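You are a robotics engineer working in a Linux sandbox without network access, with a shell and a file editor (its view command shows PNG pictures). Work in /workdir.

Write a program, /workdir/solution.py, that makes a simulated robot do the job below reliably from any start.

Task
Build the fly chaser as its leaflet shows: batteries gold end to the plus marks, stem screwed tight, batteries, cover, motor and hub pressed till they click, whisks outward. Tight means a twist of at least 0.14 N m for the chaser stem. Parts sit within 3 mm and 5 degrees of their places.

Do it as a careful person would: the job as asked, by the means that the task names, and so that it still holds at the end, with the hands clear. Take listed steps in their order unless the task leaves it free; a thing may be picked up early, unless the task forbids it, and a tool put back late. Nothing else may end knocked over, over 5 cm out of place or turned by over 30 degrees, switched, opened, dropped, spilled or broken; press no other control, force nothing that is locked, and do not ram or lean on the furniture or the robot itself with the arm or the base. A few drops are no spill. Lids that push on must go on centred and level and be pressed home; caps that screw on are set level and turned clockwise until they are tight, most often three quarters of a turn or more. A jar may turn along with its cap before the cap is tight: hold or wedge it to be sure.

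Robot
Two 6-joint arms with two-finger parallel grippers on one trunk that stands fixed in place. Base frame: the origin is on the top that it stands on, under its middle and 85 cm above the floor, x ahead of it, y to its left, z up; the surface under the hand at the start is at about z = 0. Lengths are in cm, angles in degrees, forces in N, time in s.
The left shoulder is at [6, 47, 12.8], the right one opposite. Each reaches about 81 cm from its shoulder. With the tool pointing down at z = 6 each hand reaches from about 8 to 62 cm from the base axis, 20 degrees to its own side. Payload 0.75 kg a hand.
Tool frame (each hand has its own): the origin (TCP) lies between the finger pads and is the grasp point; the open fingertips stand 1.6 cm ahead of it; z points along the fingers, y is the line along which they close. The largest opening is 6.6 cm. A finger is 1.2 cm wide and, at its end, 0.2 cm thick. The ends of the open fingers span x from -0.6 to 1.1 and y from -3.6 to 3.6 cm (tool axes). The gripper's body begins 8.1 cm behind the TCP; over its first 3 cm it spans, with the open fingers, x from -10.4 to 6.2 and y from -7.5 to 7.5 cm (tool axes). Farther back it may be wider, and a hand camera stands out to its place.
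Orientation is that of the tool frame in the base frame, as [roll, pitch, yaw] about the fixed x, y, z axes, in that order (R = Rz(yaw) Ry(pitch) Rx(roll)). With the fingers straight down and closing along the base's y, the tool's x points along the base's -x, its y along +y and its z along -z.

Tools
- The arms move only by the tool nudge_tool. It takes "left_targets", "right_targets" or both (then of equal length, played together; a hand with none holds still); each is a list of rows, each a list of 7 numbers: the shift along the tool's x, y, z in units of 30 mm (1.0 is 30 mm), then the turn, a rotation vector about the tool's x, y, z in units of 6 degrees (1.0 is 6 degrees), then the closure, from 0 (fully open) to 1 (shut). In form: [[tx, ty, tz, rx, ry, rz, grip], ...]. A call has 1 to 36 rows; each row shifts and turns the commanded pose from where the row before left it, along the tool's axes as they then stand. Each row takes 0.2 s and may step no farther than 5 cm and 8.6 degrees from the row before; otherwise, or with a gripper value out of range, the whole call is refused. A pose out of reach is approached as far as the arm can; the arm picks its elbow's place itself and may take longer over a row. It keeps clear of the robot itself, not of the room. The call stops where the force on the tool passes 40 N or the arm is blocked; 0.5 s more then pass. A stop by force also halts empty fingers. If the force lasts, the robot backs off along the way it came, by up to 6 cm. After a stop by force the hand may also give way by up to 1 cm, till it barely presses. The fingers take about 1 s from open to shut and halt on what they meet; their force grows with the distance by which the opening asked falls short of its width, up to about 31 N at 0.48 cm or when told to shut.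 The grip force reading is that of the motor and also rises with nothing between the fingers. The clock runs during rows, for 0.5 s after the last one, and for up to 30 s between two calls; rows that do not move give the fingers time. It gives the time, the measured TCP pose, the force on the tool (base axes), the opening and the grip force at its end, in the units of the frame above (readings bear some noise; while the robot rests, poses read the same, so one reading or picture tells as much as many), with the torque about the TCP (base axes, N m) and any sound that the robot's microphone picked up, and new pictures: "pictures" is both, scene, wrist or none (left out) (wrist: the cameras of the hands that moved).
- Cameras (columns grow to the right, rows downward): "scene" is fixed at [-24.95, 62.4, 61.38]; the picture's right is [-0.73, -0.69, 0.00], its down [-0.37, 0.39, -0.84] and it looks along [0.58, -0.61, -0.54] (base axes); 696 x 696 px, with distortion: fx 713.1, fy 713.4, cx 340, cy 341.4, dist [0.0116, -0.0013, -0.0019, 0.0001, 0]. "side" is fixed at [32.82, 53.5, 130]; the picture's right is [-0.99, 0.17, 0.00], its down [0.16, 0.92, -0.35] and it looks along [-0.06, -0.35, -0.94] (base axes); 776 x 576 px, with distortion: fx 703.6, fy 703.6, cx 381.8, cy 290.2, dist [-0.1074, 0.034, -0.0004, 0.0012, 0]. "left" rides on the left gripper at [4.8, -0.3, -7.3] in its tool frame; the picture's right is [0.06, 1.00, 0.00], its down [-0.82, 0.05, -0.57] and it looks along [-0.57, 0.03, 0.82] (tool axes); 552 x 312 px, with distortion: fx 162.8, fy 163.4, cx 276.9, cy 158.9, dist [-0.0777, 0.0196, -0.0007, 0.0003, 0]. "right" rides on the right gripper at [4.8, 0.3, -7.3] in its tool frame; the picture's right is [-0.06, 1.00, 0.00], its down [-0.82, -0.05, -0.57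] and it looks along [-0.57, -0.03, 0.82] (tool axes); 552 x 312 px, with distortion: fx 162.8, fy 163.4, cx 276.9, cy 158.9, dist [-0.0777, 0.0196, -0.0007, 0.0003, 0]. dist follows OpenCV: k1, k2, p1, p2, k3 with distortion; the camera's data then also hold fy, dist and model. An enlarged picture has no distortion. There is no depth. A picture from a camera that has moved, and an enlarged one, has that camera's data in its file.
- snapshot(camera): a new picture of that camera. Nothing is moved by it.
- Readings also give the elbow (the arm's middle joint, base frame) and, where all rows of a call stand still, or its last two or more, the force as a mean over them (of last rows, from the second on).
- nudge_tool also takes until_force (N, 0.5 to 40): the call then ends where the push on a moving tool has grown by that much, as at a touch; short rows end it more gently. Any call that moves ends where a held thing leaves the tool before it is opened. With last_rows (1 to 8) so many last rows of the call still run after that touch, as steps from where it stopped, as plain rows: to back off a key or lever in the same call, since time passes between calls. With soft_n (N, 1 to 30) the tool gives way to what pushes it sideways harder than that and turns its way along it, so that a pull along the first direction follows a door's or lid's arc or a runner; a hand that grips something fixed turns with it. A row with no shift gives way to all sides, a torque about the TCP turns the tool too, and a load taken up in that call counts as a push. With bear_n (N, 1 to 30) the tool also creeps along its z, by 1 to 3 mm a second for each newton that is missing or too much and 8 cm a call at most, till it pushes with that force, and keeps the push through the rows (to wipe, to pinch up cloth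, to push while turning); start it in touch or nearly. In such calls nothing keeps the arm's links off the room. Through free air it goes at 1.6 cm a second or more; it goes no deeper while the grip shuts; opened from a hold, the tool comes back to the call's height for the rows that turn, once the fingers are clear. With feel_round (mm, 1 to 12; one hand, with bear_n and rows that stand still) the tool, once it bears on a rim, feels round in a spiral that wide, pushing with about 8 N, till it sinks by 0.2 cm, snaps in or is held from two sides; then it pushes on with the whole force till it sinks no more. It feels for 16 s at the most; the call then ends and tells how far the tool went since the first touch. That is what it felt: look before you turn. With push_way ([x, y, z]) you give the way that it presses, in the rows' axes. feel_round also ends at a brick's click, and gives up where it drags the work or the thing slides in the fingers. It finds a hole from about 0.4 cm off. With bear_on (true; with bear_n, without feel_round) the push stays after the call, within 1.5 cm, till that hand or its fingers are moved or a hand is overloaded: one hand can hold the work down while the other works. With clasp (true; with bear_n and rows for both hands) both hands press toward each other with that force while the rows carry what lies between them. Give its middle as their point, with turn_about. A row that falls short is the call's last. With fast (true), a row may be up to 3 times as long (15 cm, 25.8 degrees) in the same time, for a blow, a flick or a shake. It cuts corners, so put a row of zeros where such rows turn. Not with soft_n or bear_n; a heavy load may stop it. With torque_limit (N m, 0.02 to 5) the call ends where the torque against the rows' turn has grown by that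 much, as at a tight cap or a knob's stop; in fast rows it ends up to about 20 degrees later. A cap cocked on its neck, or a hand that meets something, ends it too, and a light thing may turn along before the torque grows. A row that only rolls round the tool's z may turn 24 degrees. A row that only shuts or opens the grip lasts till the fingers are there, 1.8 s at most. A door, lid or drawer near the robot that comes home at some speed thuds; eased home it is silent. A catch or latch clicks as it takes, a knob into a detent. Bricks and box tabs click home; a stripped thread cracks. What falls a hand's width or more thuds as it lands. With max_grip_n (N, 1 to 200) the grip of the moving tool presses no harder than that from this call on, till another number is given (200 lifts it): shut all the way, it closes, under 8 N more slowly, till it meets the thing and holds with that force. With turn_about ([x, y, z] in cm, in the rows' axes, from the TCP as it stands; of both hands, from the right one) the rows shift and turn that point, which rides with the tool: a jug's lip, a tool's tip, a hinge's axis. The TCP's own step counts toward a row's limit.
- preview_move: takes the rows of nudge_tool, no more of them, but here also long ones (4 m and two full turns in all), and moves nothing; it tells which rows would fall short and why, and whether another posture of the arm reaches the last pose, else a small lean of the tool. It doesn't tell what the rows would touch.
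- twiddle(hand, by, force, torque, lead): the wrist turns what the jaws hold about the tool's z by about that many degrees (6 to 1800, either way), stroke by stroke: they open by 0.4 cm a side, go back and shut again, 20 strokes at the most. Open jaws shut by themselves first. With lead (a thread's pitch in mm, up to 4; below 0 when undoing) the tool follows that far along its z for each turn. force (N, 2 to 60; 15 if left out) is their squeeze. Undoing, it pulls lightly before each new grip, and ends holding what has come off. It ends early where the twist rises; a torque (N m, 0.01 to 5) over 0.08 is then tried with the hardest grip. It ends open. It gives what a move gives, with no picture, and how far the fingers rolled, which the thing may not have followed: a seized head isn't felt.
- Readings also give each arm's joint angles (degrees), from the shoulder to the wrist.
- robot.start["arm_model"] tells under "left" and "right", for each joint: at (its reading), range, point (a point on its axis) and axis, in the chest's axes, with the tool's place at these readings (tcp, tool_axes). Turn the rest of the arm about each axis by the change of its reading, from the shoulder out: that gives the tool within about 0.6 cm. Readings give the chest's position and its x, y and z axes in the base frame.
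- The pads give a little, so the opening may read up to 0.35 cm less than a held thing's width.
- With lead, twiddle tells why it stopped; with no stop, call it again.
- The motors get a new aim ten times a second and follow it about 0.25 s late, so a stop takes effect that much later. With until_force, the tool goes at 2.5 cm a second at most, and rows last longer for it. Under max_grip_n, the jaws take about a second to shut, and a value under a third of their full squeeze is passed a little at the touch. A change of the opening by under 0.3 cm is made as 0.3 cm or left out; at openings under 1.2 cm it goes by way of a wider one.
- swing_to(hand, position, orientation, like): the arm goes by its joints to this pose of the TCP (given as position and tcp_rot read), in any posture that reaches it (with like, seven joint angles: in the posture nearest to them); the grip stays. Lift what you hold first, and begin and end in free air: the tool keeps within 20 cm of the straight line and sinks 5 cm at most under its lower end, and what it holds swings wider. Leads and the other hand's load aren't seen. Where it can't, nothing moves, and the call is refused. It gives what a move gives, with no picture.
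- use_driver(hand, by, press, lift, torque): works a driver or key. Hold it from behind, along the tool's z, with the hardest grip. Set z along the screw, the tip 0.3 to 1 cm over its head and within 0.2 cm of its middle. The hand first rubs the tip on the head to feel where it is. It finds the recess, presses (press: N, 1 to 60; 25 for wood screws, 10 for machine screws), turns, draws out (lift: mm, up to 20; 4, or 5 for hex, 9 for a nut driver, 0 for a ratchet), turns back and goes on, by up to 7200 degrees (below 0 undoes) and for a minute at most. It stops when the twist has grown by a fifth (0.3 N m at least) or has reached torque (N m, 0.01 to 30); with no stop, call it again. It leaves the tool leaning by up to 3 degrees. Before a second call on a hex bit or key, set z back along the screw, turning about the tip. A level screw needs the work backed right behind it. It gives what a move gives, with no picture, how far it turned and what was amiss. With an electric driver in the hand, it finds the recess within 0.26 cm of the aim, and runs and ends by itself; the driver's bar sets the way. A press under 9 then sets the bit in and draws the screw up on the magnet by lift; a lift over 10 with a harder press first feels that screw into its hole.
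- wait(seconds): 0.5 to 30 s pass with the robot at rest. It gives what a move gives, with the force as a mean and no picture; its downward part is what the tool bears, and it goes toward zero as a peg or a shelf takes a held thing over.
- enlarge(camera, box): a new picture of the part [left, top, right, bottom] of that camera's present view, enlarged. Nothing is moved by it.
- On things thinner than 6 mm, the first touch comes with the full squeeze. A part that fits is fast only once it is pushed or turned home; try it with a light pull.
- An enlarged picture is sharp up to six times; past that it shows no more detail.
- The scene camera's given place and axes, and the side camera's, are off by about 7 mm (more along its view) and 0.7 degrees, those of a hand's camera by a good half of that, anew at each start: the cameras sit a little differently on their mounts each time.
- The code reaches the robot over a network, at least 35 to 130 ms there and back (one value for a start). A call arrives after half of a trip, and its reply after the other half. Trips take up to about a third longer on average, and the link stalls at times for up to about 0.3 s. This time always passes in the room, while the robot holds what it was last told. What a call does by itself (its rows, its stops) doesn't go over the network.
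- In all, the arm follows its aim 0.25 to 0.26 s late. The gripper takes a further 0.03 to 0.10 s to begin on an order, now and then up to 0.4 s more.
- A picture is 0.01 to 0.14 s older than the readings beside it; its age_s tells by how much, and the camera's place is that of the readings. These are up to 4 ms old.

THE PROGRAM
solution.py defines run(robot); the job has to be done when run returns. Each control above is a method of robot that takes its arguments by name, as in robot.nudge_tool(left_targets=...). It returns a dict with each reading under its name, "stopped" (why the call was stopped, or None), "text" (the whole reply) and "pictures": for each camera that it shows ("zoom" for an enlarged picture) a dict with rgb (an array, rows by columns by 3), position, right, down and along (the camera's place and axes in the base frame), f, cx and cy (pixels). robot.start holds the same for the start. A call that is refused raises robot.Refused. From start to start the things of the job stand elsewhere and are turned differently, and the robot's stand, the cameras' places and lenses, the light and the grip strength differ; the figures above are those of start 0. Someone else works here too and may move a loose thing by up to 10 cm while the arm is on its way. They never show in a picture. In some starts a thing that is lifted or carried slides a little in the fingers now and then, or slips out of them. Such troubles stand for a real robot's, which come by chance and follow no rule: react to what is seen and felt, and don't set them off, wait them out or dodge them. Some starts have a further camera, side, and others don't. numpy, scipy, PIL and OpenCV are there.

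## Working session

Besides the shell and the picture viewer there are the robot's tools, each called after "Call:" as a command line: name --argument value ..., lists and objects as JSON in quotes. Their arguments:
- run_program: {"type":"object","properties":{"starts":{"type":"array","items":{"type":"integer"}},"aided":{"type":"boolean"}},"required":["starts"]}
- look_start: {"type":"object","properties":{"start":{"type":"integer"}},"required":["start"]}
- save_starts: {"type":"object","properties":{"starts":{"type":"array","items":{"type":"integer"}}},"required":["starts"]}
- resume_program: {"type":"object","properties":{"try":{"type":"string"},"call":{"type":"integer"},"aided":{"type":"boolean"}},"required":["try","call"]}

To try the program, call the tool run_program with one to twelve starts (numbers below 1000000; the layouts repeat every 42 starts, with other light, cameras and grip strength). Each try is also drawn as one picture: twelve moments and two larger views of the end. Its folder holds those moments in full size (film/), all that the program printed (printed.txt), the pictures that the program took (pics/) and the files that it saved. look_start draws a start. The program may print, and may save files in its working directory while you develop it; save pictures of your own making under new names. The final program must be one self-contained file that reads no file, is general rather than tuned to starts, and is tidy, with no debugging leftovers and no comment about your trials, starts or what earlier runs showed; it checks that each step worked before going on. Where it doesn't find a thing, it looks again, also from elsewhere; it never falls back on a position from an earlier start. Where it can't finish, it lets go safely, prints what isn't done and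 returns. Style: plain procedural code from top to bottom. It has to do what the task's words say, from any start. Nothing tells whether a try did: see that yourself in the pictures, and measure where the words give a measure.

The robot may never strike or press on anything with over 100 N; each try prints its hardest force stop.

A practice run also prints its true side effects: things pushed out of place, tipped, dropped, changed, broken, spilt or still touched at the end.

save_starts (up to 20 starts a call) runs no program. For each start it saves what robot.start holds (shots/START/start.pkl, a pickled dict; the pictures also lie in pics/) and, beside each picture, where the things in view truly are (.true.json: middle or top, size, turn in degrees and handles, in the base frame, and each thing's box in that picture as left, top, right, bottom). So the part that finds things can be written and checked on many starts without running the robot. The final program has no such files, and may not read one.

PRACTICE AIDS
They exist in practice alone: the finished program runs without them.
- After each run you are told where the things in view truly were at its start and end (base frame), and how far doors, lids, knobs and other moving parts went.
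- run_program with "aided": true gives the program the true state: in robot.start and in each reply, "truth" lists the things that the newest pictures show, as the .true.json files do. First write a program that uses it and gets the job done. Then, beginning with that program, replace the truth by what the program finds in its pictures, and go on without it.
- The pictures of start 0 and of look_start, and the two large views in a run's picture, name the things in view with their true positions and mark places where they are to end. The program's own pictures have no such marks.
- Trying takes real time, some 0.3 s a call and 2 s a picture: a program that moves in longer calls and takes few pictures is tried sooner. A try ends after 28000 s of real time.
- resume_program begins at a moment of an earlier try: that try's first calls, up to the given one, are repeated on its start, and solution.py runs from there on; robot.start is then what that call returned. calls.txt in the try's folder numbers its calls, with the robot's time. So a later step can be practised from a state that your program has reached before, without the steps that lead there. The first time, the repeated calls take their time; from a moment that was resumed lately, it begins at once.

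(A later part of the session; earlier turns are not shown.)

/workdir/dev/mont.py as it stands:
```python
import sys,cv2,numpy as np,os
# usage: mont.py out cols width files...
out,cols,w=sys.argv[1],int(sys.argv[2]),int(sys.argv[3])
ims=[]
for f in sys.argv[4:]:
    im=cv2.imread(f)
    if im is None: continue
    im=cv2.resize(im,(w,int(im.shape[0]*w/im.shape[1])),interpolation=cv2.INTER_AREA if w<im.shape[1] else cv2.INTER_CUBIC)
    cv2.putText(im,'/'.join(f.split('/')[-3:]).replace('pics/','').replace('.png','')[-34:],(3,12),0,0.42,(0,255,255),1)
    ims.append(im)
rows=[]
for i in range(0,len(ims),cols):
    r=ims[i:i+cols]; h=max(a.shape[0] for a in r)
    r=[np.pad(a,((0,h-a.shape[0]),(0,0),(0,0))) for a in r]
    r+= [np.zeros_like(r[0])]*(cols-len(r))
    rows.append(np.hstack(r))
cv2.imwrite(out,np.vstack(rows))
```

```bash
cd /workdir; cat $(ls -d runs/* | tail -1)/printed.txt | cut -c1-700
```

```text
start 0.0 [29.46, 34.98, 26.18] [179.5, -1.0, 179.9] [1.1, -0.1, -0.2] [27.1, -17.1, 0.0, 101.5, 0.0, 96.7, 27.0] 6.6 0.0 None 0.0
t: 0.8
left_position: [29.47, 34.97, 26.18]
left_tcp_rot: [179.5, -0.9, 179.9]
left_force: [1.5, 0.0, 1.5]
left_mean force: [0.68, 0.0, 1.09]
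left_ft_torque: [-0.02, 0.11, -0.04]
left_opening: 6.6
left_grip_force: 0.0
left_joint angles: [27.1, -17.1, 0.0, 101.5, 0.0, 96.7, 27.0]
left_elbow: [3.19, 48.41, 43.19]
right_position: [39.45, -46.97, 20.19]
right_tcp_rot: [179.9, -1.2, -179.7]
right_force: [-0.3, 0.7, 0.8]
right_mean force: [0.81, 0.1, 0.4]
right_ft_torque: [-0.06, 0.01, -0.02]
right_opening: 6.6
right_grip_force: 0.0
right_joint angles: [0.0, -3.7, 0.0, 99.4, 0.1, 85.5, -0.4]
right_elbow: [10.02, -47.01, 43.09]
left joints allow a turn about the tool's z of: [200.0, -140.0]
chest position: [-0.01, -0.0, 12.82]
chest axes: [[1.0, 0.0, 0.0], [0.0, 1.0, 0.0], [0.0, 0.0, 1.0]]
{'stopped': None, 't': 0.8, 'left_position': [29.47, 34.97, 26.18], 'left_tcp_rot': [179.5, -0.9, 179.9], 'left_force': [1.5, 0.0, 1.5], 'left_mean force': [0.68, 0.0, 1.09], 'left_ft_torque': [-0.02, 0.11, -0.04], 'left_opening': 6.6, 'left_grip_force': 0.0, 'left_joint angles': [27.1, -17.1, 0.0, 101.5, 0.0, 96.7, 27.0], 'left_elbow': [3.19, 48.41, 43.19], 'right_position': [39.45, -46.97, 20.19], 'right_tcp_rot': [179.9, -1.2, -179.7], 'right_force': [-0.3, 0.7, 0.8], 'right_mean force': [0.81, 0.1, 0.4], 'right_ft_torque': [-0.06, 0.01, -0.02], 'right_opening': 6.6, 'right_grip_force': 0.0, 'right_joint angles': [0.0, -3.7, 0.0, 99.4, 0.1, 85.5, -0.4], 'right_elbow': [10.02, -47.01, 43.0
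zero 1.6 [29.47, 34.97, 26.17] [179.5, -0.9, 179.9] [-0.5, 1.0, 1.9] [27.1, -17.1, 0.0, 101.5, 0.0, 96.7, 27.0] 6.6 0.0 None 1.2
zero 2.4 [29.47, 34.97, 26.17] [179.5, -1.0, 179.9] [0.2, -0.2, 1.2] [27.1, -17.1, 0.0, 101.5, 0.0, 96.7, 27.0] 6.6 0.1 None 1.7
y+0.5mm 3.1 [29.47, 34.98, 26.17] [179.5, -1.0, 179.9] [1.6, -1.0, 0.7] [27.1, -17.1, 0.0, 101.5, 0.0, 96.7, 27.0] 6.6 0.1 None 2.3
y+0.5mm 3.9 [29.47, 34.98, 26.17] [179.5, -1.0, 179.9] [1.2, -1.6, 1.4] [27.1, -17.1, 0.0, 101.5, 0.0, 96.7, 27.0] 6.6 0.0 None 2.9
y+0.5mm 4.7 [29.47, 34.98, 26.17] [179.5, -1.0, 179.9] [1.4, -1.4, 0.5] [27.1, -17.1, 0.0, 101.5, 0.0, 96.7, 27.0] 6.6 0.0 None 3.5
y+0.5mm 5.5 [29.47, 34.99, 26.17] [179.5, -1.0, 179.9] [-1.4, -1.8, -1.2] [27.1, -17.1, 0.0, 101.5, 0.0, 96.7, 26.9] 6.6 0.1 None 4.1
y+0.5mm 6.2 [29.47, 34.99, 26.17] [179.5, -1.0, 179.9] [2.2, -2.0, 0.0] [27.1, -17.1, 0.0, 101.5, 0.0, 96.7, 26.9] 6.6 0.1 None 5.2
y+0.5mm 7.0 [29.49, 35.06, 26.16] [179.5, -1.0, 179.9] [0.9, -2.2, 0.4] [26.9, -17.1, 0.0, 101.5, 0.0, 96.7, 26.7] 6.6 0.2 None 5.8
y+0.5mm 7.8 [29.49, 35.07, 26.16] [179.5, -1.0, 179.9] [1.7, -3.1, 1.1] [26.9, -17.1, 0.0, 101.5, 0.0, 96.7, 26.7] 6.6 0.1 None 6.4
y+0.5mm 8.6 [29.56, 35.17, 26.17] [179.5, -1.0, 179.9] [1.6, -2.9, 0.5] [26.6, -17.1, 0.0, 101.5, 0.0, 96.7, 26.5] 6.6 0.1 None 7.1
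y+0.5mm 9.3 [29.56, 35.17, 26.17] [179.5, -1.0, 179.9] [2.0, -3.3, 0.6] [26.6, -17.1, 0.0, 101.5, 0.0, 96.7, 26.5] 6.6 0.1 None 7.7
y+0.5mm 10.1 [29.57, 35.18, 26.16] [179.5, -1.0, 179.9] [2.5, -3.1, 3.7] [26.6, -17.1, 0.0, 101.5, 0.0, 96.7, 26.5] 6.6 0.0 None 8.3
y+0.5mm 10.9 [29.57, 35.26, 26.17] [179.5, -1.0, 179.9] [2.9, -1.8, 1.9] [26.5, -17.1, 0.0, 101.6, 0.0, 96.7, 26.3] 6.6 0.1 None 8.9
y+0.5mm 11.7 [29.59, 35.29, 26.16] [179.5, -1.0, 179.9] [3.6, -3.1, 1.4] [26.4, -17.1, 0.0, 101.6, 0.0, 96.7, 26.3] 6.6 0.1 None 10.0
y+0.5mm 12.4 [29.62, 35.37, 26.16] [179.5, -1.0, 179.9] [4.3, -4.2, 2.9] [26.2, -17.1, 0.0, 101.6, 0.0, 96.7, 26.0] 6.6 0.0 None 10.6
y+0.5mm 13.2 [29.59, 35.39, 26.19] [179.5, -1.0, 179.9] [6.5, -4.2, 3.3] [26.2, -17.2, 0.0, 101.6, 0.0, 96.7, 26.0] 6.6 0.1 None 11.3
y-0.5mm 14.0 [29.58, 35.39, 26.18] [179.5, -1.0, 179.9] [4.6, -3.6, 4.3] [26.2, -17.2, 0.0, 101.6, 0.0, 96.7, 26.0] 6.6 0.1 None 12.0
y-0.5mm 14.8 [29.57, 35.4, 26.17] [179.5, -1.0, 179.9] [4.0, -2.6, 2.6] [26.2, -17.2, 0.0, 101.6, 0.0, 96.7, 26.0] 6.6 0.1 None 12.6
y-0.5mm 15.6 [29.57, 35.4, 26.17] [179.5, -1.0, 179.9] [4.4, -1.6, 2.3] [26.2, -17.2, 0.0, 101.7, 0.0, 96.7, 26.1] 6.6 0.0 None 13.1
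y-0.5mm 16.3 [29.56, 35.41, 26.15] [179.5, -1.0, 179.9] [3.4, -2.3, 2.1] [26.2, -17.2, 0.0, 101.7, 0.0, 96.7, 26.1] 6.6 0.0 None 13.7
y-0.5mm 17.1 [29.56, 35.41, 26.14] [179.5, -1.0, 179.9] [5.5, -2.3, 5.3] [26.2, -17.2, 0.0, 101.7, 0.0, 96.7, 26.1] 6.6 0.2 None 14.7
y-0.5mm 17.9 [29.55, 35.41, 26.14] [179.5, -1.0, 179.9] [2.4, 0.7, 0.2] [26.2, -17.2, 0.0, 101.7, 0.0, 96.7, 26.1] 6.6 0.2 None 15.3
y-0.5mm 18.7 [29.53, 35.37, 26.14] [179.5, -1.0, -180.0] [-0.1, 2.7, -0.4] [26.3, -17.2, 0.0, 101.7, 0.0, 96.7, 26.3] 6.6 0.1 None 15.9
y-0.5mm 19.4 [29.54, 35.31, 26.13] [179.5, -0.9, -180.0] [1.3, 1.8, 0.7] [26.4, -17.3, 0.0, 101.7, 0.0, 96.6, 26.4] 6.6 0.1 None 16.4
y-0.5mm 20.2 [29.54, 35.3, 26.12] [179.5, -0.9, -180.0] [0.6, 0.8, 0.8] [26.4, -17.2, 0.0, 101.7, 0.0, 96.6, 26.4] 6.6 0.1 None 16.9
y-0.5mm 21.0 [29.54, 35.3, 26.12] [179.5, -0.9, -180.0] [1.6, 1.0, 1.5] [26.4, -17.2, 0.0, 101.7, 0.0, 96.6, 26.4] 6.6 0.0 None 17.5
y-0.5mm 21.8 [29.52, 35.26, 26.12] [179.5, -0.9, -180.0] [0.9, 1.4, 0.5] [26.5, -17.2, 0.0, 101.7, 0.0, 96.6, 26.5] 6.6 0.0 None 18.1
y-0.5mm 22.5 [29.48, 35.2, 26.14] [179.5, -0.9, -180.0] [-0.5, 1.1, -1.9] [26.7, -17.2, 0.0, 101.7, 0.0, 96.6, 26.6] 6.6 0.1 None 19.1
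y-0.5mm 23.3 [29.47, 35.16, 26.14] [179.5, -0.9, -180.0] [-1.2, 2.0, -1.6] [26.8, -17.2, 0.0, 101.7, 0.0, 96.6, 26.7] 6.6 0.0 None 19.6
y-0.5mm 24.1 [29.46, 35.11, 26.16] [179.5, -0.9, -180.0] [-1.3, 1.4, -1.3] [26.9, -17.2, 0.0, 101.7, 0.0, 96.6, 26.8] 6.6 0.1 None 20.3
y-30mm 24.9 [29.24, 32.22, 26.04] [179.1, -1.2, 179.9] [-4.9, 5.4, -5.1] [32.5, -14.6, 0.0, 99.5, -0.1, 96.6, 32.3] 6.6 0.2 None 21.0
y-30mm 25.6 [29.39, 29.41, 25.97] [179.0, -1.2, 179.8] [-5.6, 5.0, -5.1] [37.0, -11.4, 0.0, 96.5, 0.0, 96.4, 36.7] 6.6 0.1 None 21.6
wait 28.2 [29.46, 29.33, 26.0] [179.1, -1.0, 179.9] [-3.6, 4.4, -3.9] [37.0, -11.3, 0.0, 96.4, 0.0, 96.3, 36.9] 6.6 0.1 None 23.5
y+30mm 29.0 [29.63, 31.58, 26.09] [179.4, -0.9, -180.0] [4.8, -5.3, 4.3] [33.1, -13.6, 0.0, 98.4, 0.0, 96.3, 33.1] 6.6 0.0 None 24.5
y+30mm 29.8 [29.69, 34.53, 26.16] [179.5, -0.9, -180.0] [6.7, -4.5, 3.5] [27.8, -16.4, 0.0, 100.9, 0.0, 96.5, 27.8] 6.6 0.0 None 25.1
z+30mm 30.5 [29.63, 34.75, 23.43] [179.4, -1.1, 179.9] [6.5, -5.1, 3.9] [27.4, -16.7, 0.0, 106.4, 0.0, 91.6, 27.2] 6.6 0.0 None 25.7
z+30mm 31.3 [29.54, 34.81, 20.43] [179.5, -1.0, 179.9] [4.8, -4.3, 3.7] [27.3, -16.8, 0.0, 112.2, 0.0, 85.7, 27.2] 6.6 0.0 None 26.3
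z-30mm 32.1 [29.31, 34.92, 22.52] [179.1, -1.7, 179.9] [-0.9, 0.4, -4.5] [27.4, -16.9, 0.0, 108.4, 0.0, 90.6, 27.2] 6.6 0.0 None 26.9
z-30mm 32.9 [29.36, 34.91, 25.76] [179.3, -1.4, 179.9] [-3.4, 0.3, -5.6] [27.4, -16.9, 0.0, 102.2, 0.0, 96.4, 27.2] 6.6 0.1 None 27.5
z+1mm 33.6 [29.33, 34.91, 25.91] [179.3, -1.5, 179.9] [-1.1, 0.2, -1.8] [27.4, -16.9, 0.0, 101.9, 0.0, 96.7, 27.2] 6.6 0.0 None 28.1
z+1mm 34.4 [29.38, 34.89, 25.91] [179.3, -1.3, 179.9] [2.3, -2.0, 0.6] [27.4, -16.9, 0.0, 101.9, 0.0, 96.5, 27.2] 6.6 0.0 None 29.0
z+1mm 35.2 [29.48, 34.82, 25.89] [179.5, -1.0, 179.9] [4.0, -1.7, 4.1] [27.4, -16.9, 0.0, 101.9, 0.0, 96.1, 27.2] 6.6 0.1 None 29.5
z+1mm 36.0 [29.56, 34.79, 25.88] [179.6, -0.8, 179.9] [3.4, -3.0, 4.4] [27.4, -16.9, 0.0, 102.0, 0.0, 95.9, 27.2] 6.6 0.1 None 30.1
z+1mm 36.7 [29.56, 34.81, 25.74] [179.6, -0.8, 179.9] [4.6, -2.4, 4.5] [27.4, -16.9, 0.0, 102.2, 0.0, 95.7, 27.2] 6.6 0.0 None 30.6
z+1mm 37.5 [29.55, 34.81, 25.71] [179.6, -0.8, 179.9] [4.9, -3.2, 5.2] [27.4, -16.9, 0.0, 102.3, 0.0, 95.7, 27.2] 6.6 0.1 None 31.2
z+1mm 38.3 [29.58, 34.8, 25.7] [179.6, -0.8, 179.9] [2.5, -3.1, 4.5] [27.3, -16.9, 0.0, 102.3, 0.0, 95.5, 27.2] 6.6 0.0 None 31.7
z+1mm 39.1 [29.55, 34.81, 25.42] [179.5, -0.9, 179.9] [4.7, -3.2, 4.4] [27.3, -17.0, 0.0, 102.8, 0.0, 95.2, 27.2] 6.6 0.0 None 32.4
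z+1mm 39.8 [29.54, 34.82, 25.41] [179.5, -0.9, 179.9] [4.6, -3.4, 4.0] [27.3, -17.0, 0.0, 102.8, 0.0, 95.2, 27.2] 6.6 0.1 None 33.3
z+1mm 40.6 [29.53, 34.84, 25.19] [179.5, -1.0, 179.9] [5.7, -3.9, 5.4] [27.3, -17.0, 0.0, 103.3, 0.0, 94.9, 27.2] 6.6 0.1 None 33.9
x+1mm 41.4 [29.52, 34.85, 25.15] [179.5, -1.0, 179.9] [6.7, -3.7, 5.5] [27.3, -17.0, 0.0, 103.4, 0.0, 94.8, 27.2] 6.6 0.1 None 34.5
x+1mm 42.2 [29.46, 34.89, 25.18] [179.5, -1.0, 179.9] [7.3, -3.4, 3.9] [27.3, -17.1, 0.0, 103.5, 0.0, 94.8, 27.2] 6.6 0.0 None 35.1
x+1mm 43.0 [29.39, 34.92, 25.12] [179.4, -1.1, 179.9] [6.4, -2.8, 4.5] [27.3, -17.2, 0.0, 103.7, 0.0, 94.8, 27.2] 6.6 0.2 None 35.6
x+1mm 43.7 [29.34, 34.95, 25.17] [179.5, -1.0, 179.9] [7.0, -3.0, 4.3] [27.3, -17.4, 0.0, 103.7, 0.0, 94.8, 27.2] 6.6 0.0 None 36.2
x+1mm 44.5 [29.2, 35.0, 25.14] [179.5, -1.0, 179.9] [7.0, -2.3, 5.0] [27.3, -17.7, 0.0, 104.0, 0.0, 94.8, 27.2] 6.6 0.0 None 36.7
x+1mm 45.3 [29.12, 35.07, 25.13] [179.5, -1.0, 179.9] [6.4, -3.8, 4.8] [27.3, -17.8, 0.0, 104.2, 0.0, 94.8, 27.2] 6.6 0.2 None 37.7
x+1mm 46.0 [29.02, 35.09, 25.09] [179.4, -1.0, 179.9] [7.5, -2.0, 4.0] [27.3, -18.0, 0.0, 104.4, 0.0, 94.8, 27.2] 6.6 0.1 None 38.2
x+1mm 46.8 [28.99, 35.1, 25.14] [179.5, -0.9, 179.9] [6.9, -1.8, 3.7] [27.3, -18.1, 0.0, 104.4, 0.0, 94.8, 27.2] 6.6 0.1 None 38.8
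x+1mm 47.6 [28.83, 35.08, 25.12] [179.5, -0.9, 179.9] [6.6, -1.1, 3.2] [27.6, -18.4, 0.0, 104.7, 0.0, 94.8, 27.5] 6.6 0.0 None 39.4
x+1mm 48.4 [28.76, 35.02, 25.14] [179.5, -0.9, 179.9] [6.8, -1.2, 3.0] [27.8, -18.5, 0.0, 104.7, 0.0, 94.9, 27.7] 6.6 0.1 None 40.0
grip 49.4 [28.73, 35.04, 25.16] [179.5, -0.9, 179.9] [6.1, -2.1, 3.4] [27.8, -18.5, 0.0, 104.7, 0.0, 94.9, 27.7] 5.0 0.1 None 40.6
grip 50.5 [28.65, 35.08, 25.11] [179.4, -1.0, 179.9] [5.9, -1.3, 2.8] [27.8, -18.6, 0.0, 104.9, 0.0, 94.9, 27.7] 3.3 0.1 None 41.5
grip 51.7 [28.63, 35.08, 25.11] [179.4, -1.0, 179.9] [5.3, -0.6, 1.2] [27.8, -18.6, 0.0, 104.9, 0.0, 94.9, 27.7] 1.71 0.1 None 42.8
grip 52.7 [28.62, 35.08, 25.11] [179.4, -1.0, 179.9] [4.9, -0.7, 1.6] [27.8, -18.6, 0.0, 104.9, 0.0, 94.9, 27.7] 0.6 0.0 None 43.4
grip 53.9 [28.61, 35.08, 25.1] [179.4, -1.1, 179.9] [4.7, -1.1, 1.8] [27.8, -18.7, 0.0, 105.0, 0.0, 95.0, 27.7] 0.0 25.4 None 44.3
grip 55.4 [28.6, 35.08, 25.1] [179.4, -1.1, 179.9] [1.2, 0.0, 0.6] [27.9, -18.7, 0.0, 105.0, 0.0, 95.0, 27.7] 6.59 0.1 None 45.4
long 63.2 [28.28, 35.35, 25.04] [179.2, -1.1, 179.9] [-4.8, 4.9, -5.8] [27.7, -19.3, 0.0, 105.6, -0.2, 95.1, 27.6] 6.59 0.0 None 50.8
taken 51.58267378807068
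5.86 times; it has an f, cx and cy of its own 51.920257568359375
5.81 times; it has an f, cx and cy of its own 52.70393514633179
{'stopped': None, 'text': 'every row is in reach', 'every row is in reach': '', 'truth': [{'name': 'fly chaser base', 'centre': [25.8, 20.7, 2.9], 'size': [14.6, 9.0, 4.2], 'yaw': -24.0, 'tilt': 0, 'foot_top_z': [0.8, 5.1]}, {'name': 'pink fly whisk', 'centre': [31.5, 37.4, 2.4], 'size': [14.7, 2.8, 2.8], 'yaw': -89.0, 'tilt': 0, 'foot_top_z': [1.0, 3.8]}, {'name': 'pink fly whisk', 'centre': [38.0, 37.5, 2.4], 'size': [14.7, 2.8, 2.8], 'yaw': -89.0, 'tilt': 0, 'foot_top_z': [1.0, 3.8]}, {'name': 'chaser battery', 'centre': [22.8, 46.2, 1.5], 'size': [5.0, 1.4, 1.5], 'yaw': 43.0, 'tilt': 11, 'foot_top_z': [0.7, 2.4]}, {'name': 'chaser battery', 'centre': [22.0, 39.7, 1.5], 'size': [5.0, 1.4,
```

```bash
cd /workdir; cat > /tmp/a.py <<'E'
import pickle,numpy as np
from scipy.spatial.transform import Rotation as Ro
np.set_printoptions(precision=3,suppress=True,linewidth=200)
for s in (0,1,2,3,7):
    st=pickle.load(open(f'shots/{s}/start.pkl','rb'))
    for h in('left','right'):
        m=st['arm_model'][h]
        T=np.eye(4); pts=[];ax=[]
        for q,p,a in zip(m['at'],m['point'],m['axis']):
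            p=np.array(p);a=np.array(a)
            pts.append(T[:3,:3]@p+T[:3,3]);ax.append(T[:3,:3]@a)
            R=Ro.from_rotvec(-np.radians(q)*a).as_matrix()
            M=np.eye(4);M[:3,:3]=R;M[:3,3]=p-R@p
            T=T@M
        print(s,h,np.array(pts).round(2).tolist(),np.array(ax).round(2).tolist(),T[:3,:3]@m['tcp']+T[:3,3],(T[:3,:3]@np.array(m['tool_axes']).T).round(3).tolist())
for s in range(0,42,4):
    st=pickle.load(open(f'shots/{s}/start.pkl','rb'))
    for h in('left','right'):
        R=Ro.from_euler('xyz',st[h+'_tcp_rot'],degrees=True).as_matrix()
        p=st['pictures'][h]
        print(s,h,R.T@(p['position']-st[h+'_position']),R.T@p['right'],R.T@p['along'],p['f'],p['fy'],p['cx'],p['cy'],p['dist'],p['rgb'].shape)
    for c in('scene','side'):
        p=st['pictures'][c];print('   ',c,p['f'],p['rgb'].shape,p['model'])
E
python3 /tmp/a.py
```

```text
0 left [[6.0, 47.0, -4.8], [6.0, 47.0, -0.0], [6.0, 47.0, -0.0], [11.96, 47.0, 30.0], [11.95, 47.0, 50.01], [11.96, 47.0, 60.0], [11.95, 47.0, 70.47]] [[0.0, 0.0, -1.0], [0.0, 1.0, 0.0], [0.0, 0.0, 0.0], [0.0, 1.0, -0.0], [0.0, -0.0, -1.0], [0.0, 1.0, -0.0], [0.0, -0.0, -1.0]] [11.946 47.005 79.971] [[1.0, 0.001, -0.001], [-0.001, 1.0, 0.0], [0.001, 0.0, 1.0]]
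0 right [[6.0, -47.0, -4.8], [6.0, -47.0, 0.0], [6.0, -47.0, 0.0], [11.95, -47.0, 30.01], [11.96, -47.0, 50.0], [11.95, -47.0, 60.0], [11.95, -47.0, 70.49]] [[0.0, 0.0, 1.0], [0.0, 1.0, 0.0], [0.0, 0.0, 0.0], [0.0, 1.0, -0.0], [-0.0, 0.0, 1.0], [0.0, 1.0, 0.0], [-0.0, -0.0, 1.0]] [ 11.937 -47.001  79.977] [[1.0, -0.001, -0.001], [0.001, 1.0, -0.0], [0.001, 0.0, 1.0]]
1 left [[6.0, 47.0, -4.8], [6.0, 47.0, 0.0], [6.0, 47.0, 0.0], [11.95, 47.0, 30.0], [11.95, 47.0, 50.01], [11.95, 47.0, 60.01], [11.95, 47.0, 70.48]] [[0.0, 0.0, -1.0], [0.0, 1.0, 0.0], [0.0, 0.0, 0.0], [0.0, 1.0, 0.0], [0.0, 0.0, -1.0], [-0.0, 1.0, -0.0], [0.0, -0.0, -1.0]] [11.941 46.997 79.979] [[1.0, 0.001, -0.001], [-0.001, 1.0, 0.0], [0.001, -0.0, 1.0]]
1 right [[6.0, -47.0, -4.8], [6.0, -47.0, -0.0], [6.0, -47.0, -0.0], [11.96, -47.0, 30.0], [11.95, -47.0, 50.0], [11.95, -47.0, 60.0], [11.95, -47.0, 70.47]] [[0.0, 0.0, 1.0], [0.0, 1.0, 0.0], [0.0, 0.0, 0.0], [0.0, 1.0, -0.0], [-0.0, 0.0, 1.0], [-0.0, 1.0, 0.0], [-0.0, 0.0, 1.0]] [ 11.945 -47.     79.971] [[1.0, -0.001, -0.001], [0.001, 1.0, 0.0], [0.001, -0.0, 1.0]]
2 left [[6.0, 47.0, -4.8], [6.0, 47.0, 0.0], [6.0, 47.0, 0.0], [11.96, 47.0, 30.0], [11.95, 47.0, 50.0], [11.96, 47.0, 60.0], [11.96, 47.0, 70.47]] [[0.0, 0.0, -1.0], [0.0, 1.0, 0.0], [0.0, 0.0, 0.0], [0.0, 1.0, 0.0], [0.0, -0.0, -1.0], [0.0, 1.0, -0.0], [-0.0, -0.0, -1.0]] [11.948 46.998 79.977] [[1.0, 0.001, -0.001], [-0.001, 1.0, 0.0], [0.001, 0.0, 1.0]]
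2 right [[6.0, -47.0, -4.8], [6.0, -47.0, 0.0], [6.0, -47.0, 0.0], [11.96, -47.0, 30.01], [11.96, -47.0, 50.0], [11.96, -47.0, 60.0], [11.96, -46.99, 70.48]] [[0.0, 0.0, 1.0], [-0.0, 1.0, 0.0], [0.0, 0.0, 0.0], [-0.0, 1.0, -0.0], [-0.0, -0.0, 1.0], [-0.0, 1.0, -0.0], [-0.0, -0.0, 1.0]] [ 11.949 -46.995  79.978] [[1.0, -0.001, -0.001], [0.001, 1.0, -0.0], [0.001, 0.0, 1.0]]
3 left [[6.0, 47.0, -4.8], [6.0, 47.0, 0.0], [6.0, 47.0, 0.0], [11.96, 47.0, 30.0], [11.96, 47.0, 50.0], [11.96, 47.0, 60.0], [11.96, 47.01, 70.47]] [[0.0, 0.0, -1.0], [0.0, 1.0, 0.0], [0.0, 0.0, 0.0], [0.0, 1.0, -0.0], [-0.0, 0.0, -1.0], [0.0, 1.0, 0.0], [-0.0, -0.0, -1.0]] [11.956 47.003 79.975] [[1.0, 0.001, -0.001], [-0.001, 1.0, 0.0], [0.001, 0.0, 1.0]]
3 right [[6.0, -47.0, -4.8], [6.0, -47.0, 0.0], [6.0, -47.0, 0.0], [11.95, -47.01, 30.0], [11.96, -47.0, 50.01], [11.95, -47.0, 60.01], [11.96, -47.0, 70.48]] [[0.0, 0.0, 1.0], [0.0, 1.0, 0.0], [0.0, 0.0, 0.0], [0.0, 1.0, 0.0], [0.0, 0.0, 1.0], [0.0, 1.0, -0.0], [0.0, -0.0, 1.0]] [ 11.949 -47.     79.983] [[1.0, -0.001, -0.001], [0.001, 1.0, -0.0], [0.001, -0.0, 1.0]]
7 left [[6.0, 47.0, -4.8], [6.0, 47.0, 0.0], [6.0, 47.0, 0.0], [11.95, 47.0, 30.0], [11.95, 47.0, 50.01], [11.95, 47.0, 60.0], [11.95, 47.0, 70.47]] [[0.0, 0.0, -1.0], [0.0, 1.0, 0.0], [0.0, 0.0, 0.0], [0.0, 1.0, 0.0], [0.0, -0.0, -1.0], [0.0, 1.0, -0.0], [0.0, -0.0, -1.0]] [11.937 47.001 79.974] [[1.0, 0.001, -0.001], [-0.001, 1.0, 0.0], [0.001, -0.0, 1.0]]
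7 right [[6.0, -47.0, -4.8], [6.0, -47.0, 0.0], [6.0, -47.0, 0.0], [11.96, -47.01, 30.0], [11.96, -47.0, 50.0], [11.96, -47.0, 60.0], [11.96, -47.0, 70.48]] [[0.0, 0.0, 1.0], [-0.0, 1.0, 0.0], [0.0, 0.0, 0.0], [-0.0, 1.0, -0.0], [0.0, 0.0, 1.0], [0.0, 1.0, -0.0], [0.0, 0.0, 1.0]] [ 11.96  -47.003  79.98 ] [[1.0, -0.001, -0.001], [0.001, 1.0, 0.0], [0.001, -0.0, 1.0]]
0 left [ 4.672 -0.3   -7.391] [0.061 0.998 0.   ] [-0.573  0.035  0.819] 162.8 163.4 276.9 158.9 [-0.078  0.02  -0.001  0.     0.   ] (312, 552, 3)
0 right [ 4.847  0.358 -7.358] [-0.059  0.998 -0.001] [-0.573 -0.033  0.819] 162.8 163.4 276.9 158.9 [-0.078  0.02  -0.001  0.     0.   ] (312, 552, 3)
    scene 713.1 (696, 696, 3) radial
    side 703.6 (576, 776, 3) radial
4 left [ 4.769 -0.208 -7.361] [0.059 0.998 0.002] [-0.574  0.032  0.818] 162.8 163.4 276.9 158.9 [-0.078  0.02  -0.001  0.     0.   ] (312, 552, 3)
4 right [ 4.816  0.256 -7.339] [-0.06   0.998  0.001] [-0.574 -0.036  0.818] 162.8 163.4 276.9 158.9 [-0.078  0.02  -0.001  0.     0.   ] (312, 552, 3)
    scene 938.3 (696, 696, 3) radial
    side 619.5 (576, 776, 3) radial
8 left [ 4.853 -0.268 -7.377] [0.059 0.998 0.   ] [-0.574  0.034  0.818] 162.8 163.4 276.9 158.9 [-0.078  0.02  -0.001  0.     0.   ] (312, 552, 3)
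8 right [ 4.761  0.199 -7.379] [-0.059  0.998 -0.001] [-0.575 -0.033  0.818] 162.8 163.4 276.9 158.9 [-0.078  0.02  -0.001  0.     0.   ] (312, 552, 3)
    scene 784.1 (696, 696, 3) radial
    side 616.2 (576, 776, 3) radial
12 left [ 4.548 -0.344 -7.083] [0.061 0.998 0.002] [-0.575  0.033  0.818] 162.8 163.4 276.9 158.9 [-0.078  0.02  -0.001  0.     0.   ] (312, 552, 3)
12 right [ 4.74   0.364 -7.372] [-0.059  0.998  0.003] [-0.573 -0.036  0.819] 162.8 163.4 276.9 158.9 [-0.078  0.02  -0.001  0.     0.   ] (312, 552, 3)
    scene 935.1 (696, 696, 3) radial
    side 703.6 (576, 776, 3) radial
16 left [ 4.782 -0.363 -7.37 ] [0.061 0.998 0.   ] [-0.575  0.035  0.817] 162.8 163.4 276.9 158.9 [-0.078  0.02  -0.001  0.     0.   ] (312, 552, 3)
16 right [ 4.684  0.321 -7.379] [-0.06   0.998  0.001] [-0.574 -0.035  0.818] 162.8 163.4 276.9 158.9 [-0.078  0.02  -0.001  0.     0.   ] (312, 552, 3)
    scene 728.9 (696, 696, 3) radial
    side 703.6 (576, 776, 3) radial
20 left [ 4.873 -0.232 -7.387] [ 0.059  0.998 -0.   ] [-0.575  0.034  0.818] 162.8 163.4 276.9 158.9 [-0.078  0.02  -0.001  0.     0.   ] (312, 552, 3)
20 right [ 4.791  0.138 -7.368] [-0.06   0.998  0.   ] [-0.574 -0.035  0.818] 162.8 163.4 276.9 158.9 [-0.078  0.02  -0.001  0.     0.   ] (312, 552, 3)
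    scene 948.6 (696, 696, 3) radial
    side 644.9 (576, 776, 3) radial
24 left [ 4.698 -0.302 -7.338] [0.06  0.998 0.001] [-0.575  0.034  0.817] 162.8 163.4 276.9 158.9 [-0.078  0.02  -0.001  0.     0.   ] (312, 552, 3)
24 right [ 4.859  0.37  -7.351] [-0.059  0.998 -0.   ] [-0.575 -0.034  0.818] 162.8 163.4 276.9 158.9 [-0.078  0.02  -0.001  0.     0.   ] (312, 552, 3)
    scene 882.3 (696, 696, 3) radial
    side 703.6 (576, 776, 3) radial
28 left [ 4.689 -0.325 -7.385] [ 0.059  0.998 -0.   ] [-0.573  0.034  0.819] 162.8 163.4 276.9 158.9 [-0.078  0.02  -0.001  0.     0.   ] (312, 552, 3)
28 right [ 4.774  0.382 -7.349] [-0.06   0.998  0.001] [-0.572 -0.035  0.819] 162.8 163.4 276.9 158.9 [-0.078  0.02  -0.001  0.     0.   ] (312, 552, 3)
    scene 948.6 (696, 696, 3) radial
    side 612.8 (576, 776, 3) radial
32 left [ 4.752 -0.209 -7.369] [0.061 0.998 0.001] [-0.574  0.034  0.818] 162.8 163.4 276.9 158.9 [-0.078  0.02  -0.001  0.     0.   ] (312, 552, 3)
32 right [ 4.861  0.258 -7.358] [-0.06   0.998  0.001] [-0.575 -0.035  0.818] 162.8 163.4 276.9 158.9 [-0.078  0.02  -0.001  0.     0.   ] (312, 552, 3)
    scene 885.0 (696, 696, 3) radial
    side 703.6 (576, 776, 3) radial
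36 left [ 4.831 -0.239 -7.368] [0.06  0.998 0.   ] [-0.574  0.034  0.818] 162.8 163.4 276.9 158.9 [-0.078  0.02  -0.001  0.     0.   ] (312, 552, 3)
36 right [ 4.821  0.182 -7.378] [-0.06   0.998  0.001] [-0.573 -0.035  0.819] 162.8 163.4 276.9 158.9 [-0.078  0.02  -0.001  0.     0.   ] (312, 552, 3)
    scene 948.6 (696, 696, 3) radial
    side 690.0 (576, 776, 3) radial
40 left [ 4.838 -0.211 -7.361] [0.059 0.998 0.001] [-0.574  0.033  0.819] 162.8 163.4 276.9 158.9 [-0.078  0.02  -0.001  0.     0.   ] (312, 552, 3)
40 right [ 4.857  0.19  -7.356] [-0.06   0.998  0.001] [-0.574 -0.035  0.818] 162.8 163.4 276.9 158.9 [-0.078  0.02  -0.001  0.     0.   ] (312, 552, 3)
    scene 948.6 (696, 696, 3) radial
    side 703.6 (576, 776, 3) radial
```

```bash
cd /workdir; mkdir -p src; cat > dev/k0.py <<'E'
"""early helper lib for experiments"""
import numpy as np, cv2, pickle, time
from scipy.spatial.transform import Rotation as Ro
np.set_printoptions(precision=2,suppress=True,linewidth=200)
SIGN={'left':np.array([-1,1,1,-1,1,-1.]),'right':np.ones(6)}
SH={'left':np.array([6,47,12.8]),'right':np.array([6,-47,12.8])}
LO=np.array([-175,-104,2,-175,-105,-175.]);HI=np.array([175,70,178,175,126,175.])
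def rx(a): a=np.radians(a);c,s=np.cos(a),np.sin(a);return np.array([[1,0,0],[0,c,-s],[0,s,c]])
def ry(a): a=np.radians(a);c,s=np.cos(a),np.sin(a);return np.array([[c,0,s],[0,1,0],[-s,0,c]])
def rz(a): a=np.radians(a);c,s=np.cos(a),np.sin(a);return np.array([[c,-s,0],[s,c,0],[0,0,1]])
def pose(R=None,p=(0,0,0)):
    T=np.eye(4)
    if R is not None:T[:3,:3]=R
    T[:3,3]=p;return T
def inv(T): return pose(T[:3,:3].T,-T[:3,:3].T@T[:3,3])
def unit(v): v=np.asarray(v,float);return v/np.linalg.norm(v)
def rv(R): return np.degrees(Ro.from_matrix(R).as_rotvec())
def rm(v): return Ro.from_rotvec(np.radians(v)).as_matrix()
def fk(h,q):
    a=q*SIGN[h]
    R=rz(a[0])@ry(a[1]);p=SH[h]+R@[5.955,0,30]
    R=R@ry(a[2]);p=p+R@[0,0,30]
    R=R@rz(a[3])@ry(a[4])@rz(a[5])
    return pose(R,p+R@[0,0,19.98])
def ik(h,T,near):
    w=T[:3,3]-19.98*T[:3,2]-SH[h]
    a0=np.degrees(np.arctan2(w[1],w[0]));r=np.hypot(w[0],w[1]);d=np.linalg.norm(w)
    L1=np.hypot(5.955,30);off=np.degrees(np.arctan2(5.955,30))
    c=(d*d-L1*L1-900)/(60*L1)
    if abs(c)>1:return None
    e=np.arccos(c)
    a1=np.degrees(np.arctan2(r,w[2])-np.arctan2(30*np.sin(e),L1+30*c))-off
    a2=np.degrees(e)+off
    M=(rz(a0)@ry(a1+a2)).T@T[:3,:3]
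    best=None
    for s in(1,-1):
        a4=s*np.degrees(np.arccos(np.clip(M[2,2],-1,1)))
        a3=np.degrees(np.arctan2(s*M[1,2],s*M[0,2]));a5=np.degrees(np.arctan2(s*M[2,1],-s*M[2,0]))
        q=np.array([a0,a1,a2,a3,a4,a5])*SIGN[h]
        if (q>LO+2).all() and (q<HI-2).all():
            if best is None or np.abs(q-near)[:5].sum()<np.abs(best-near)[:5].sum():best=q
    return best
S={}
def take(r):
    if 'left_position' in r:
        S['r']=r
    return r
def init(robot):
    S['robot']=robot;take(robot.start);S['grip']={'left':0,'right':0};S['log']=[];S['n']=0
    S['cam']={h:inv(tcp(h))@campose(robot.start['pictures'][h]) for h in SH} if robot.start.get('pictures') and 'left' in robot.start['pictures'] else None
def campose(p): return pose(np.column_stack([p['right'],p['down'],p['along']]),p['position'])
def tcp(h,r=None):
    r=r or S['r'];return pose(Ro.from_euler('xyz',r[h+'_tcp_rot'],degrees=True).as_matrix(),r[h+'_position'])
def joints(h,r=None): return np.delete((r or S['r'])[h+'_joint angles'],2)
def rows_of(Ts,g):
    out=[]
    for A,B in zip(Ts[:-1],Ts[1:]):
        D=inv(A)@B;out.append([*map(float,D[:3,3]/3),*map(float,rv(D[:3,:3])/6),float(g)])
    return out
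def send(h,rows,**k):
    r=None
    for i in range(0,len(rows),36):
        r=take(S['robot'].nudge_tool(**{h+'_targets':rows[i:i+36]},pictures='none',**k))
        if r['stopped']: print('stopped',r['stopped']);break
    return r
def line(h,T,step=3,ang=7,**k):
    A=tcp(h);v=rv(A[:3,:3].T@T[:3,:3]);n=int(max(np.linalg.norm(T[:3,3]-A[:3,3])/step,np.linalg.norm(v)/ang))+1
    Ts=[pose(A[:3,:3]@rm(v*t),A[:3,3]+(T[:3,3]-A[:3,3])*t) for t in np.linspace(0,1,n+1)]
    return send(h,rows_of(Ts,S['grip'][h]),**k)
def jmove(h,T,step=3.5,ang=8):
    q0=joints(h);q1=ik(h,T,q0)
    if q1 is None: print('no ik');return None
    n=1
    while True:
        Ts=[fk(h,q0+(q1-q0)*t) for t in np.linspace(0,1,n+1)]
        rows=np.array(rows_of(Ts,S['grip'][h]))
        if np.linalg.norm(rows[:,:3],axis=1).max()*3<step and np.linalg.norm(rows[:,3:6],axis=1).max()*6<ang:break
        n+=1
    return send(h,rows.tolist())
def grip(h,opening,**k):
    S['grip'][h]=float(np.clip(1-opening/6.6,0,1));return send(h,[[0]*6+[S['grip'][h]]],**k)
def down(yaw=0,pitch=0,roll=0): return rz(yaw)@ry(180)@ry(pitch)@rx(roll)
def look_pose(h,P,R,dist):
    C=S['cam'][h];return pose(R,np.array(P)-R@(C[:3,3]+dist*C[:3,2]))
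def zoom(h,P=None,mag=3,uv=None,tag=''):
    if uv is None:
        c=inv(tcp(h)@S['cam'][h])@[*P,1];uv=(276.9+162.8*c[0]/c[2],158.9+163.4*c[1]/c[2])
    w,hh=276/mag,156/mag
    r=S['robot'].enlarge(camera=h,box=[int(round(a)) for a in(uv[0]-w,uv[1]-hh,uv[0]+w,uv[1]+hh)])
    return keep(r['pictures']['zoom'],h,tag)
def snap(h,tag=''):
    return keep(S['robot'].snapshot(camera=h)['pictures'][h],h,tag)
def keep(p,h,tag):
    S['n']+=1
    S['log'].append(dict(pic=p,hand=h,tag=tag,r={k:v for k,v in S['r'].items() if k not in('pictures','text')}))
    return p
def dump(): pickle.dump(dict(log=S['log'],start=S['robot'].start),open('log.pkl','wb'))
def truth(name):
    return [t for t in S['robot'].start['truth'] if name in t['name']]
E
cat > solution.py <<'E'
import sys; sys.path.insert(0,'/workdir/dev')
from k0 import *
def tour(h,P,tag,views,mags):
    for yaw,pitch,dist in views:
        T=look_pose(h,P,down(yaw,pitch),dist)
        if jmove(h,T) is None: continue
        print(tag,yaw,pitch,tcp(h)[:3,3],(fk(h,joints(h))-tcp(h))[:3,3])
        S['robot'].wait(seconds=0.5)
        take(S['robot'].wait(seconds=0.5))
        snap(h,tag)
        for m in mags: zoom(h,P,m,tag=tag)
def run(robot):
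    init(robot)
    b=truth('chaser base')[0]
    P=np.array(b['centre'])
    tour('left',P+[0,0,1],'base',[(-24,35,19),(-24,0,20),(-114,0,20),(-114,35,19),(-160,0,20),(-70,-10,22),(20,0,20),(66,0,20),(110,0,20)],[2])
    Q=P+rz(-24)@[-2.9,0,1]
    tour('left',Q,'holder',[(66,0,17),(20,0,17),(-24,0,17),(-24,35,15),(-70,0,17),(-114,0,17),(-170,0,17)],[3.3])
    Q=P+rz(-24)@[4.5,0,1]
    tour('left',Q,'stud',[(-114,0,17),(-114,-20,19)],[6])
    line('left',pose(tcp('left')[:3,:3],tcp('left')[:3,3]+[0,0,8]))
    tour('left',[22,40,1.5],'batt',[(-60,0,17),(-30,30,17)],[6])
    tour('left',[31.5,37.4,2.4],'whisk',[(0,35,17),(0,0,19),(0,-20,20)],[2])
    tour('left',[31.4,44,2.4],'plug',[(0,0,17),(0,-20,19)],[6])
    dump()
E
```

```text
(no output)
```

Call:
run_program --starts '[2]' --aided true

```text
start 2: the program ran to its end; ended at 106 s after 126 calls; force stops 0; side effects: none; picture: runs/007_start2/film.png
truly, at the start (base frame, cm): fly chaser base middle [25.8, 20.7, 2.9], turned -24.0 degrees; pink fly whisk middle [31.5, 37.4, 2.4], turned -89.0 degrees; pink fly whisk middle [38.0, 37.5, 2.4], turned -89.0 degrees; chaser battery middle [22.8, 46.2, 1.5], turned 43.0 degrees; chaser battery middle [22.0, 39.7, 1.5], turned -120.0 degrees; battery cover middle [26.2, 0.4, 2.8], turned -89.0 degrees; chaser stem middle [37.7, 1.2, 7.5], turned 91.0 degrees; motor head middle [43.6, 10.3, 2.4], turned -117.0 degrees; red rotor hub middle [29.4, -7.0, 1.6], turned 36.0 degrees; impulse bag sealer film dial middle [49.9, -49.5, 5.6], turned to 0.0 degrees (shut 0.0, open 90.0); wafer rolls bag middle [31.9, -38.9, 1.3]; impulse bag sealer press arm middle [55.0, -31.4, 13.2], turned to -24.0 degrees (shut -24.0, open 0.0); impulse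 bag sealer middle [50.0, -35.0, 4.3], turned -90.0 degrees; ribbon reel middle [47.0, -65.0, 1.1], turned 90.0 degrees; market dial scale pan middle [56.8, 38.8, 20.3], slid to 0.0 (shut 0.0, open 1.6); cookie can lid middle [26.5, 53.5, 0.2], turned 90.0 degrees
truly, at the end (base frame, cm): fly chaser base middle [25.8, 20.7, 2.9], turned -24.0 degrees; pink fly whisk middle [31.5, 37.4, 2.4], turned -89.0 degrees; pink fly whisk middle [38.0, 37.5, 2.4], turned -89.0 degrees; chaser battery middle [22.8, 46.2, 1.5], turned 43.0 degrees; chaser battery middle [22.0, 39.7, 1.5], turned -120.0 degrees; battery cover middle [26.2, 0.4, 2.8], turned -89.0 degrees; chaser stem middle [37.7, 1.2, 7.5], turned 91.0 degrees; motor head middle [43.6, 10.3, 2.4], turned -117.0 degrees; red rotor hub middle [29.4, -7.0, 1.6], turned 36.0 degrees; cookie can lid middle [26.5, 53.5, 0.2], turned 90.0 degrees; impulse bag sealer film dial middle [49.9, -49.5, 5.6], turned to 0.0 degrees (shut 0.0, open 90.0); empty cookie can middle [27.0, 64.0, 5.0], turned 90.0 degrees; wafer rolls bag middle [31.9, -38.9, 1.3]; impulse bag sealer press arm middle [55.0, -31.4, 13.2], turned to -24.0 degrees (shut -24.0, open 0.0); impulse bag sealer middle [50.0, -35.0, 4.3], turned -90.0 degrees; ribbon reel middle [47.0, -65.0, 1.1], turned 90.0 degrees
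truly, parts that move: impulse bag sealer film dial turns from 0 (shut) to 90 (open) degrees: 0 at the start, 0 to 0 on the way, 0 at the end; impulse bag sealer press arm turns from -24 (shut) to 0 (open) degrees: -24 at the start, -24 to -24 on the way, -24 at the end; market dial scale pan slides from 0 (shut) to 16 (open) mm: 0 at the start, 0 to 0 on the way, 0 at the end; label printer print button slides from 0 (shut) to 2 (open) mm: -0 at the start, -0 to -0 on the way, -0 at the end
base -24 35 [25.26 20.64 13.94] [-0.02  0.02 -0.04]
base -24 0 [19.94 22.71 12.76] [-0.02  0.01 -0.01]
base -114 0 [27.48 27.24 13.1 ] [ 0.02 -0.01 -0.02]
base -114 35 [25.44 21.41 14.15] [-0.01 -0.    0.01]
base -160 0 [32.2  22.94 12.71] [-0.03 -0.   -0.03]
base -70 -10 [22.17 29.7  13.2 ] [ 0.02 -0.   -0.02]
base 20 0 [19.52 18.32 12.57] [-0.04  0.03  0.  ]
base 66 0 [23.26 14.38 12.91] [-0.02 -0.01  0.  ]
base 110 0 [28.5  14.48 12.73] [ 0.02 -0.    0.01]
holder 66 0 [22.05 16.98 10.33] [-0.03 -0.05  0.03]
holder 20 0 [18.73 19.71 10.71] [ 0.    0.01 -0.01]
holder -24 0 [18.18 23.37 10.46] [-0.03 -0.   -0.02]
holder -24 35 [22.64 22.08 10.06] [-0.04 -0.01  0.  ]
holder -70 0 [21.35 26.14 10.43] [-0.02  0.01 -0.  ]
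holder -114 0 [24.28 26.81 10.36] [ 0.04 -0.01 -0.01]
holder -170 0 [28.06 23.22 10.41] [-0.01 -0.04  0.02]
stud -114 0 [31.27 23.61 10.46] [ 0.04  0.03 -0.03]
stud -114 -20 [33.3  26.55  8.98] [-0.06 -0.01 -0.03]
batt -60 0 [20.38 43.31  9.3 ] [ 0.02 -0.    0.01]
batt -30 30 [20.57 40.52  9.22] [-0.01  0.02  0.01]
whisk 0 35 [31.01 36.69 10.55] [-0.02  0.   -0.01]
whisk 0 0 [25.71 37.08 10.75] [-0.01  0.    0.  ]
whisk 0 -20 [22.16 36.83  8.6 ] [-0.01  0.02 -0.02]
plug 0 0 [25.96 43.61  8.68] [ 0.01 -0.02 -0.03]
plug 0 -20 [23.47 43.66  8.08] [ 0.02  0.01 -0.01]
```

```bash
cd /workdir; R=$(ls -d runs/* | tail -1); cat $R/printed.txt | cut -c1-300; python3 dev/mont.py /tmp/m.png 3 552 $(ls $R/pics/*zoom.png | head -18)
```

```text
base -24 35 [25.26 20.64 13.94] [-0.02  0.02 -0.04]
base -24 0 [19.94 22.71 12.76] [-0.02  0.01 -0.01]
base -114 0 [27.48 27.24 13.1 ] [ 0.02 -0.01 -0.02]
base -114 35 [25.44 21.41 14.15] [-0.01 -0.    0.01]
base -160 0 [32.2  22.94 12.71] [-0.03 -0.   -0.03]
base -70 -10 [22.17 29.7  13.2 ] [ 0.02 -0.   -0.02]
base 20 0 [19.52 18.32 12.57] [-0.04  0.03  0.  ]
base 66 0 [23.26 14.38 12.91] [-0.02 -0.01  0.  ]
base 110 0 [28.5  14.48 12.73] [ 0.02 -0.    0.01]
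holder 66 0 [22.05 16.98 10.33] [-0.03 -0.05  0.03]
holder 20 0 [18.73 19.71 10.71] [ 0.    0.01 -0.01]
holder -24 0 [18.18 23.37 10.46] [-0.03 -0.   -0.02]
holder -24 35 [22.64 22.08 10.06] [-0.04 -0.01  0.  ]
holder -70 0 [21.35 26.14 10.43] [-0.02  0.01 -0.  ]
holder -114 0 [24.28 26.81 10.36] [ 0.04 -0.01 -0.01]
holder -170 0 [28.06 23.22 10.41] [-0.01 -0.04  0.02]
stud -114 0 [31.27 23.61 10.46] [ 0.04  0.03 -0.03]
stud -114 -20 [33.3  26.55  8.98] [-0.06 -0.01 -0.03]
batt -60 0 [20.38 43.31  9.3 ] [ 0.02 -0.    0.01]
batt -30 30 [20.57 40.52  9.22] [-0.01  0.02  0.01]
whisk 0 35 [31.01 36.69 10.55] [-0.02  0.   -0.01]
whisk 0 0 [25.71 37.08 10.75] [-0.01  0.    0.  ]
whisk 0 -20 [22.16 36.83  8.6 ] [-0.01  0.02 -0.02]
plug 0 0 [25.96 43.61  8.68] [ 0.01 -0.02 -0.03]
plug 0 -20 [23.47 43.66  8.08] [ 0.02  0.01 -0.01]
```

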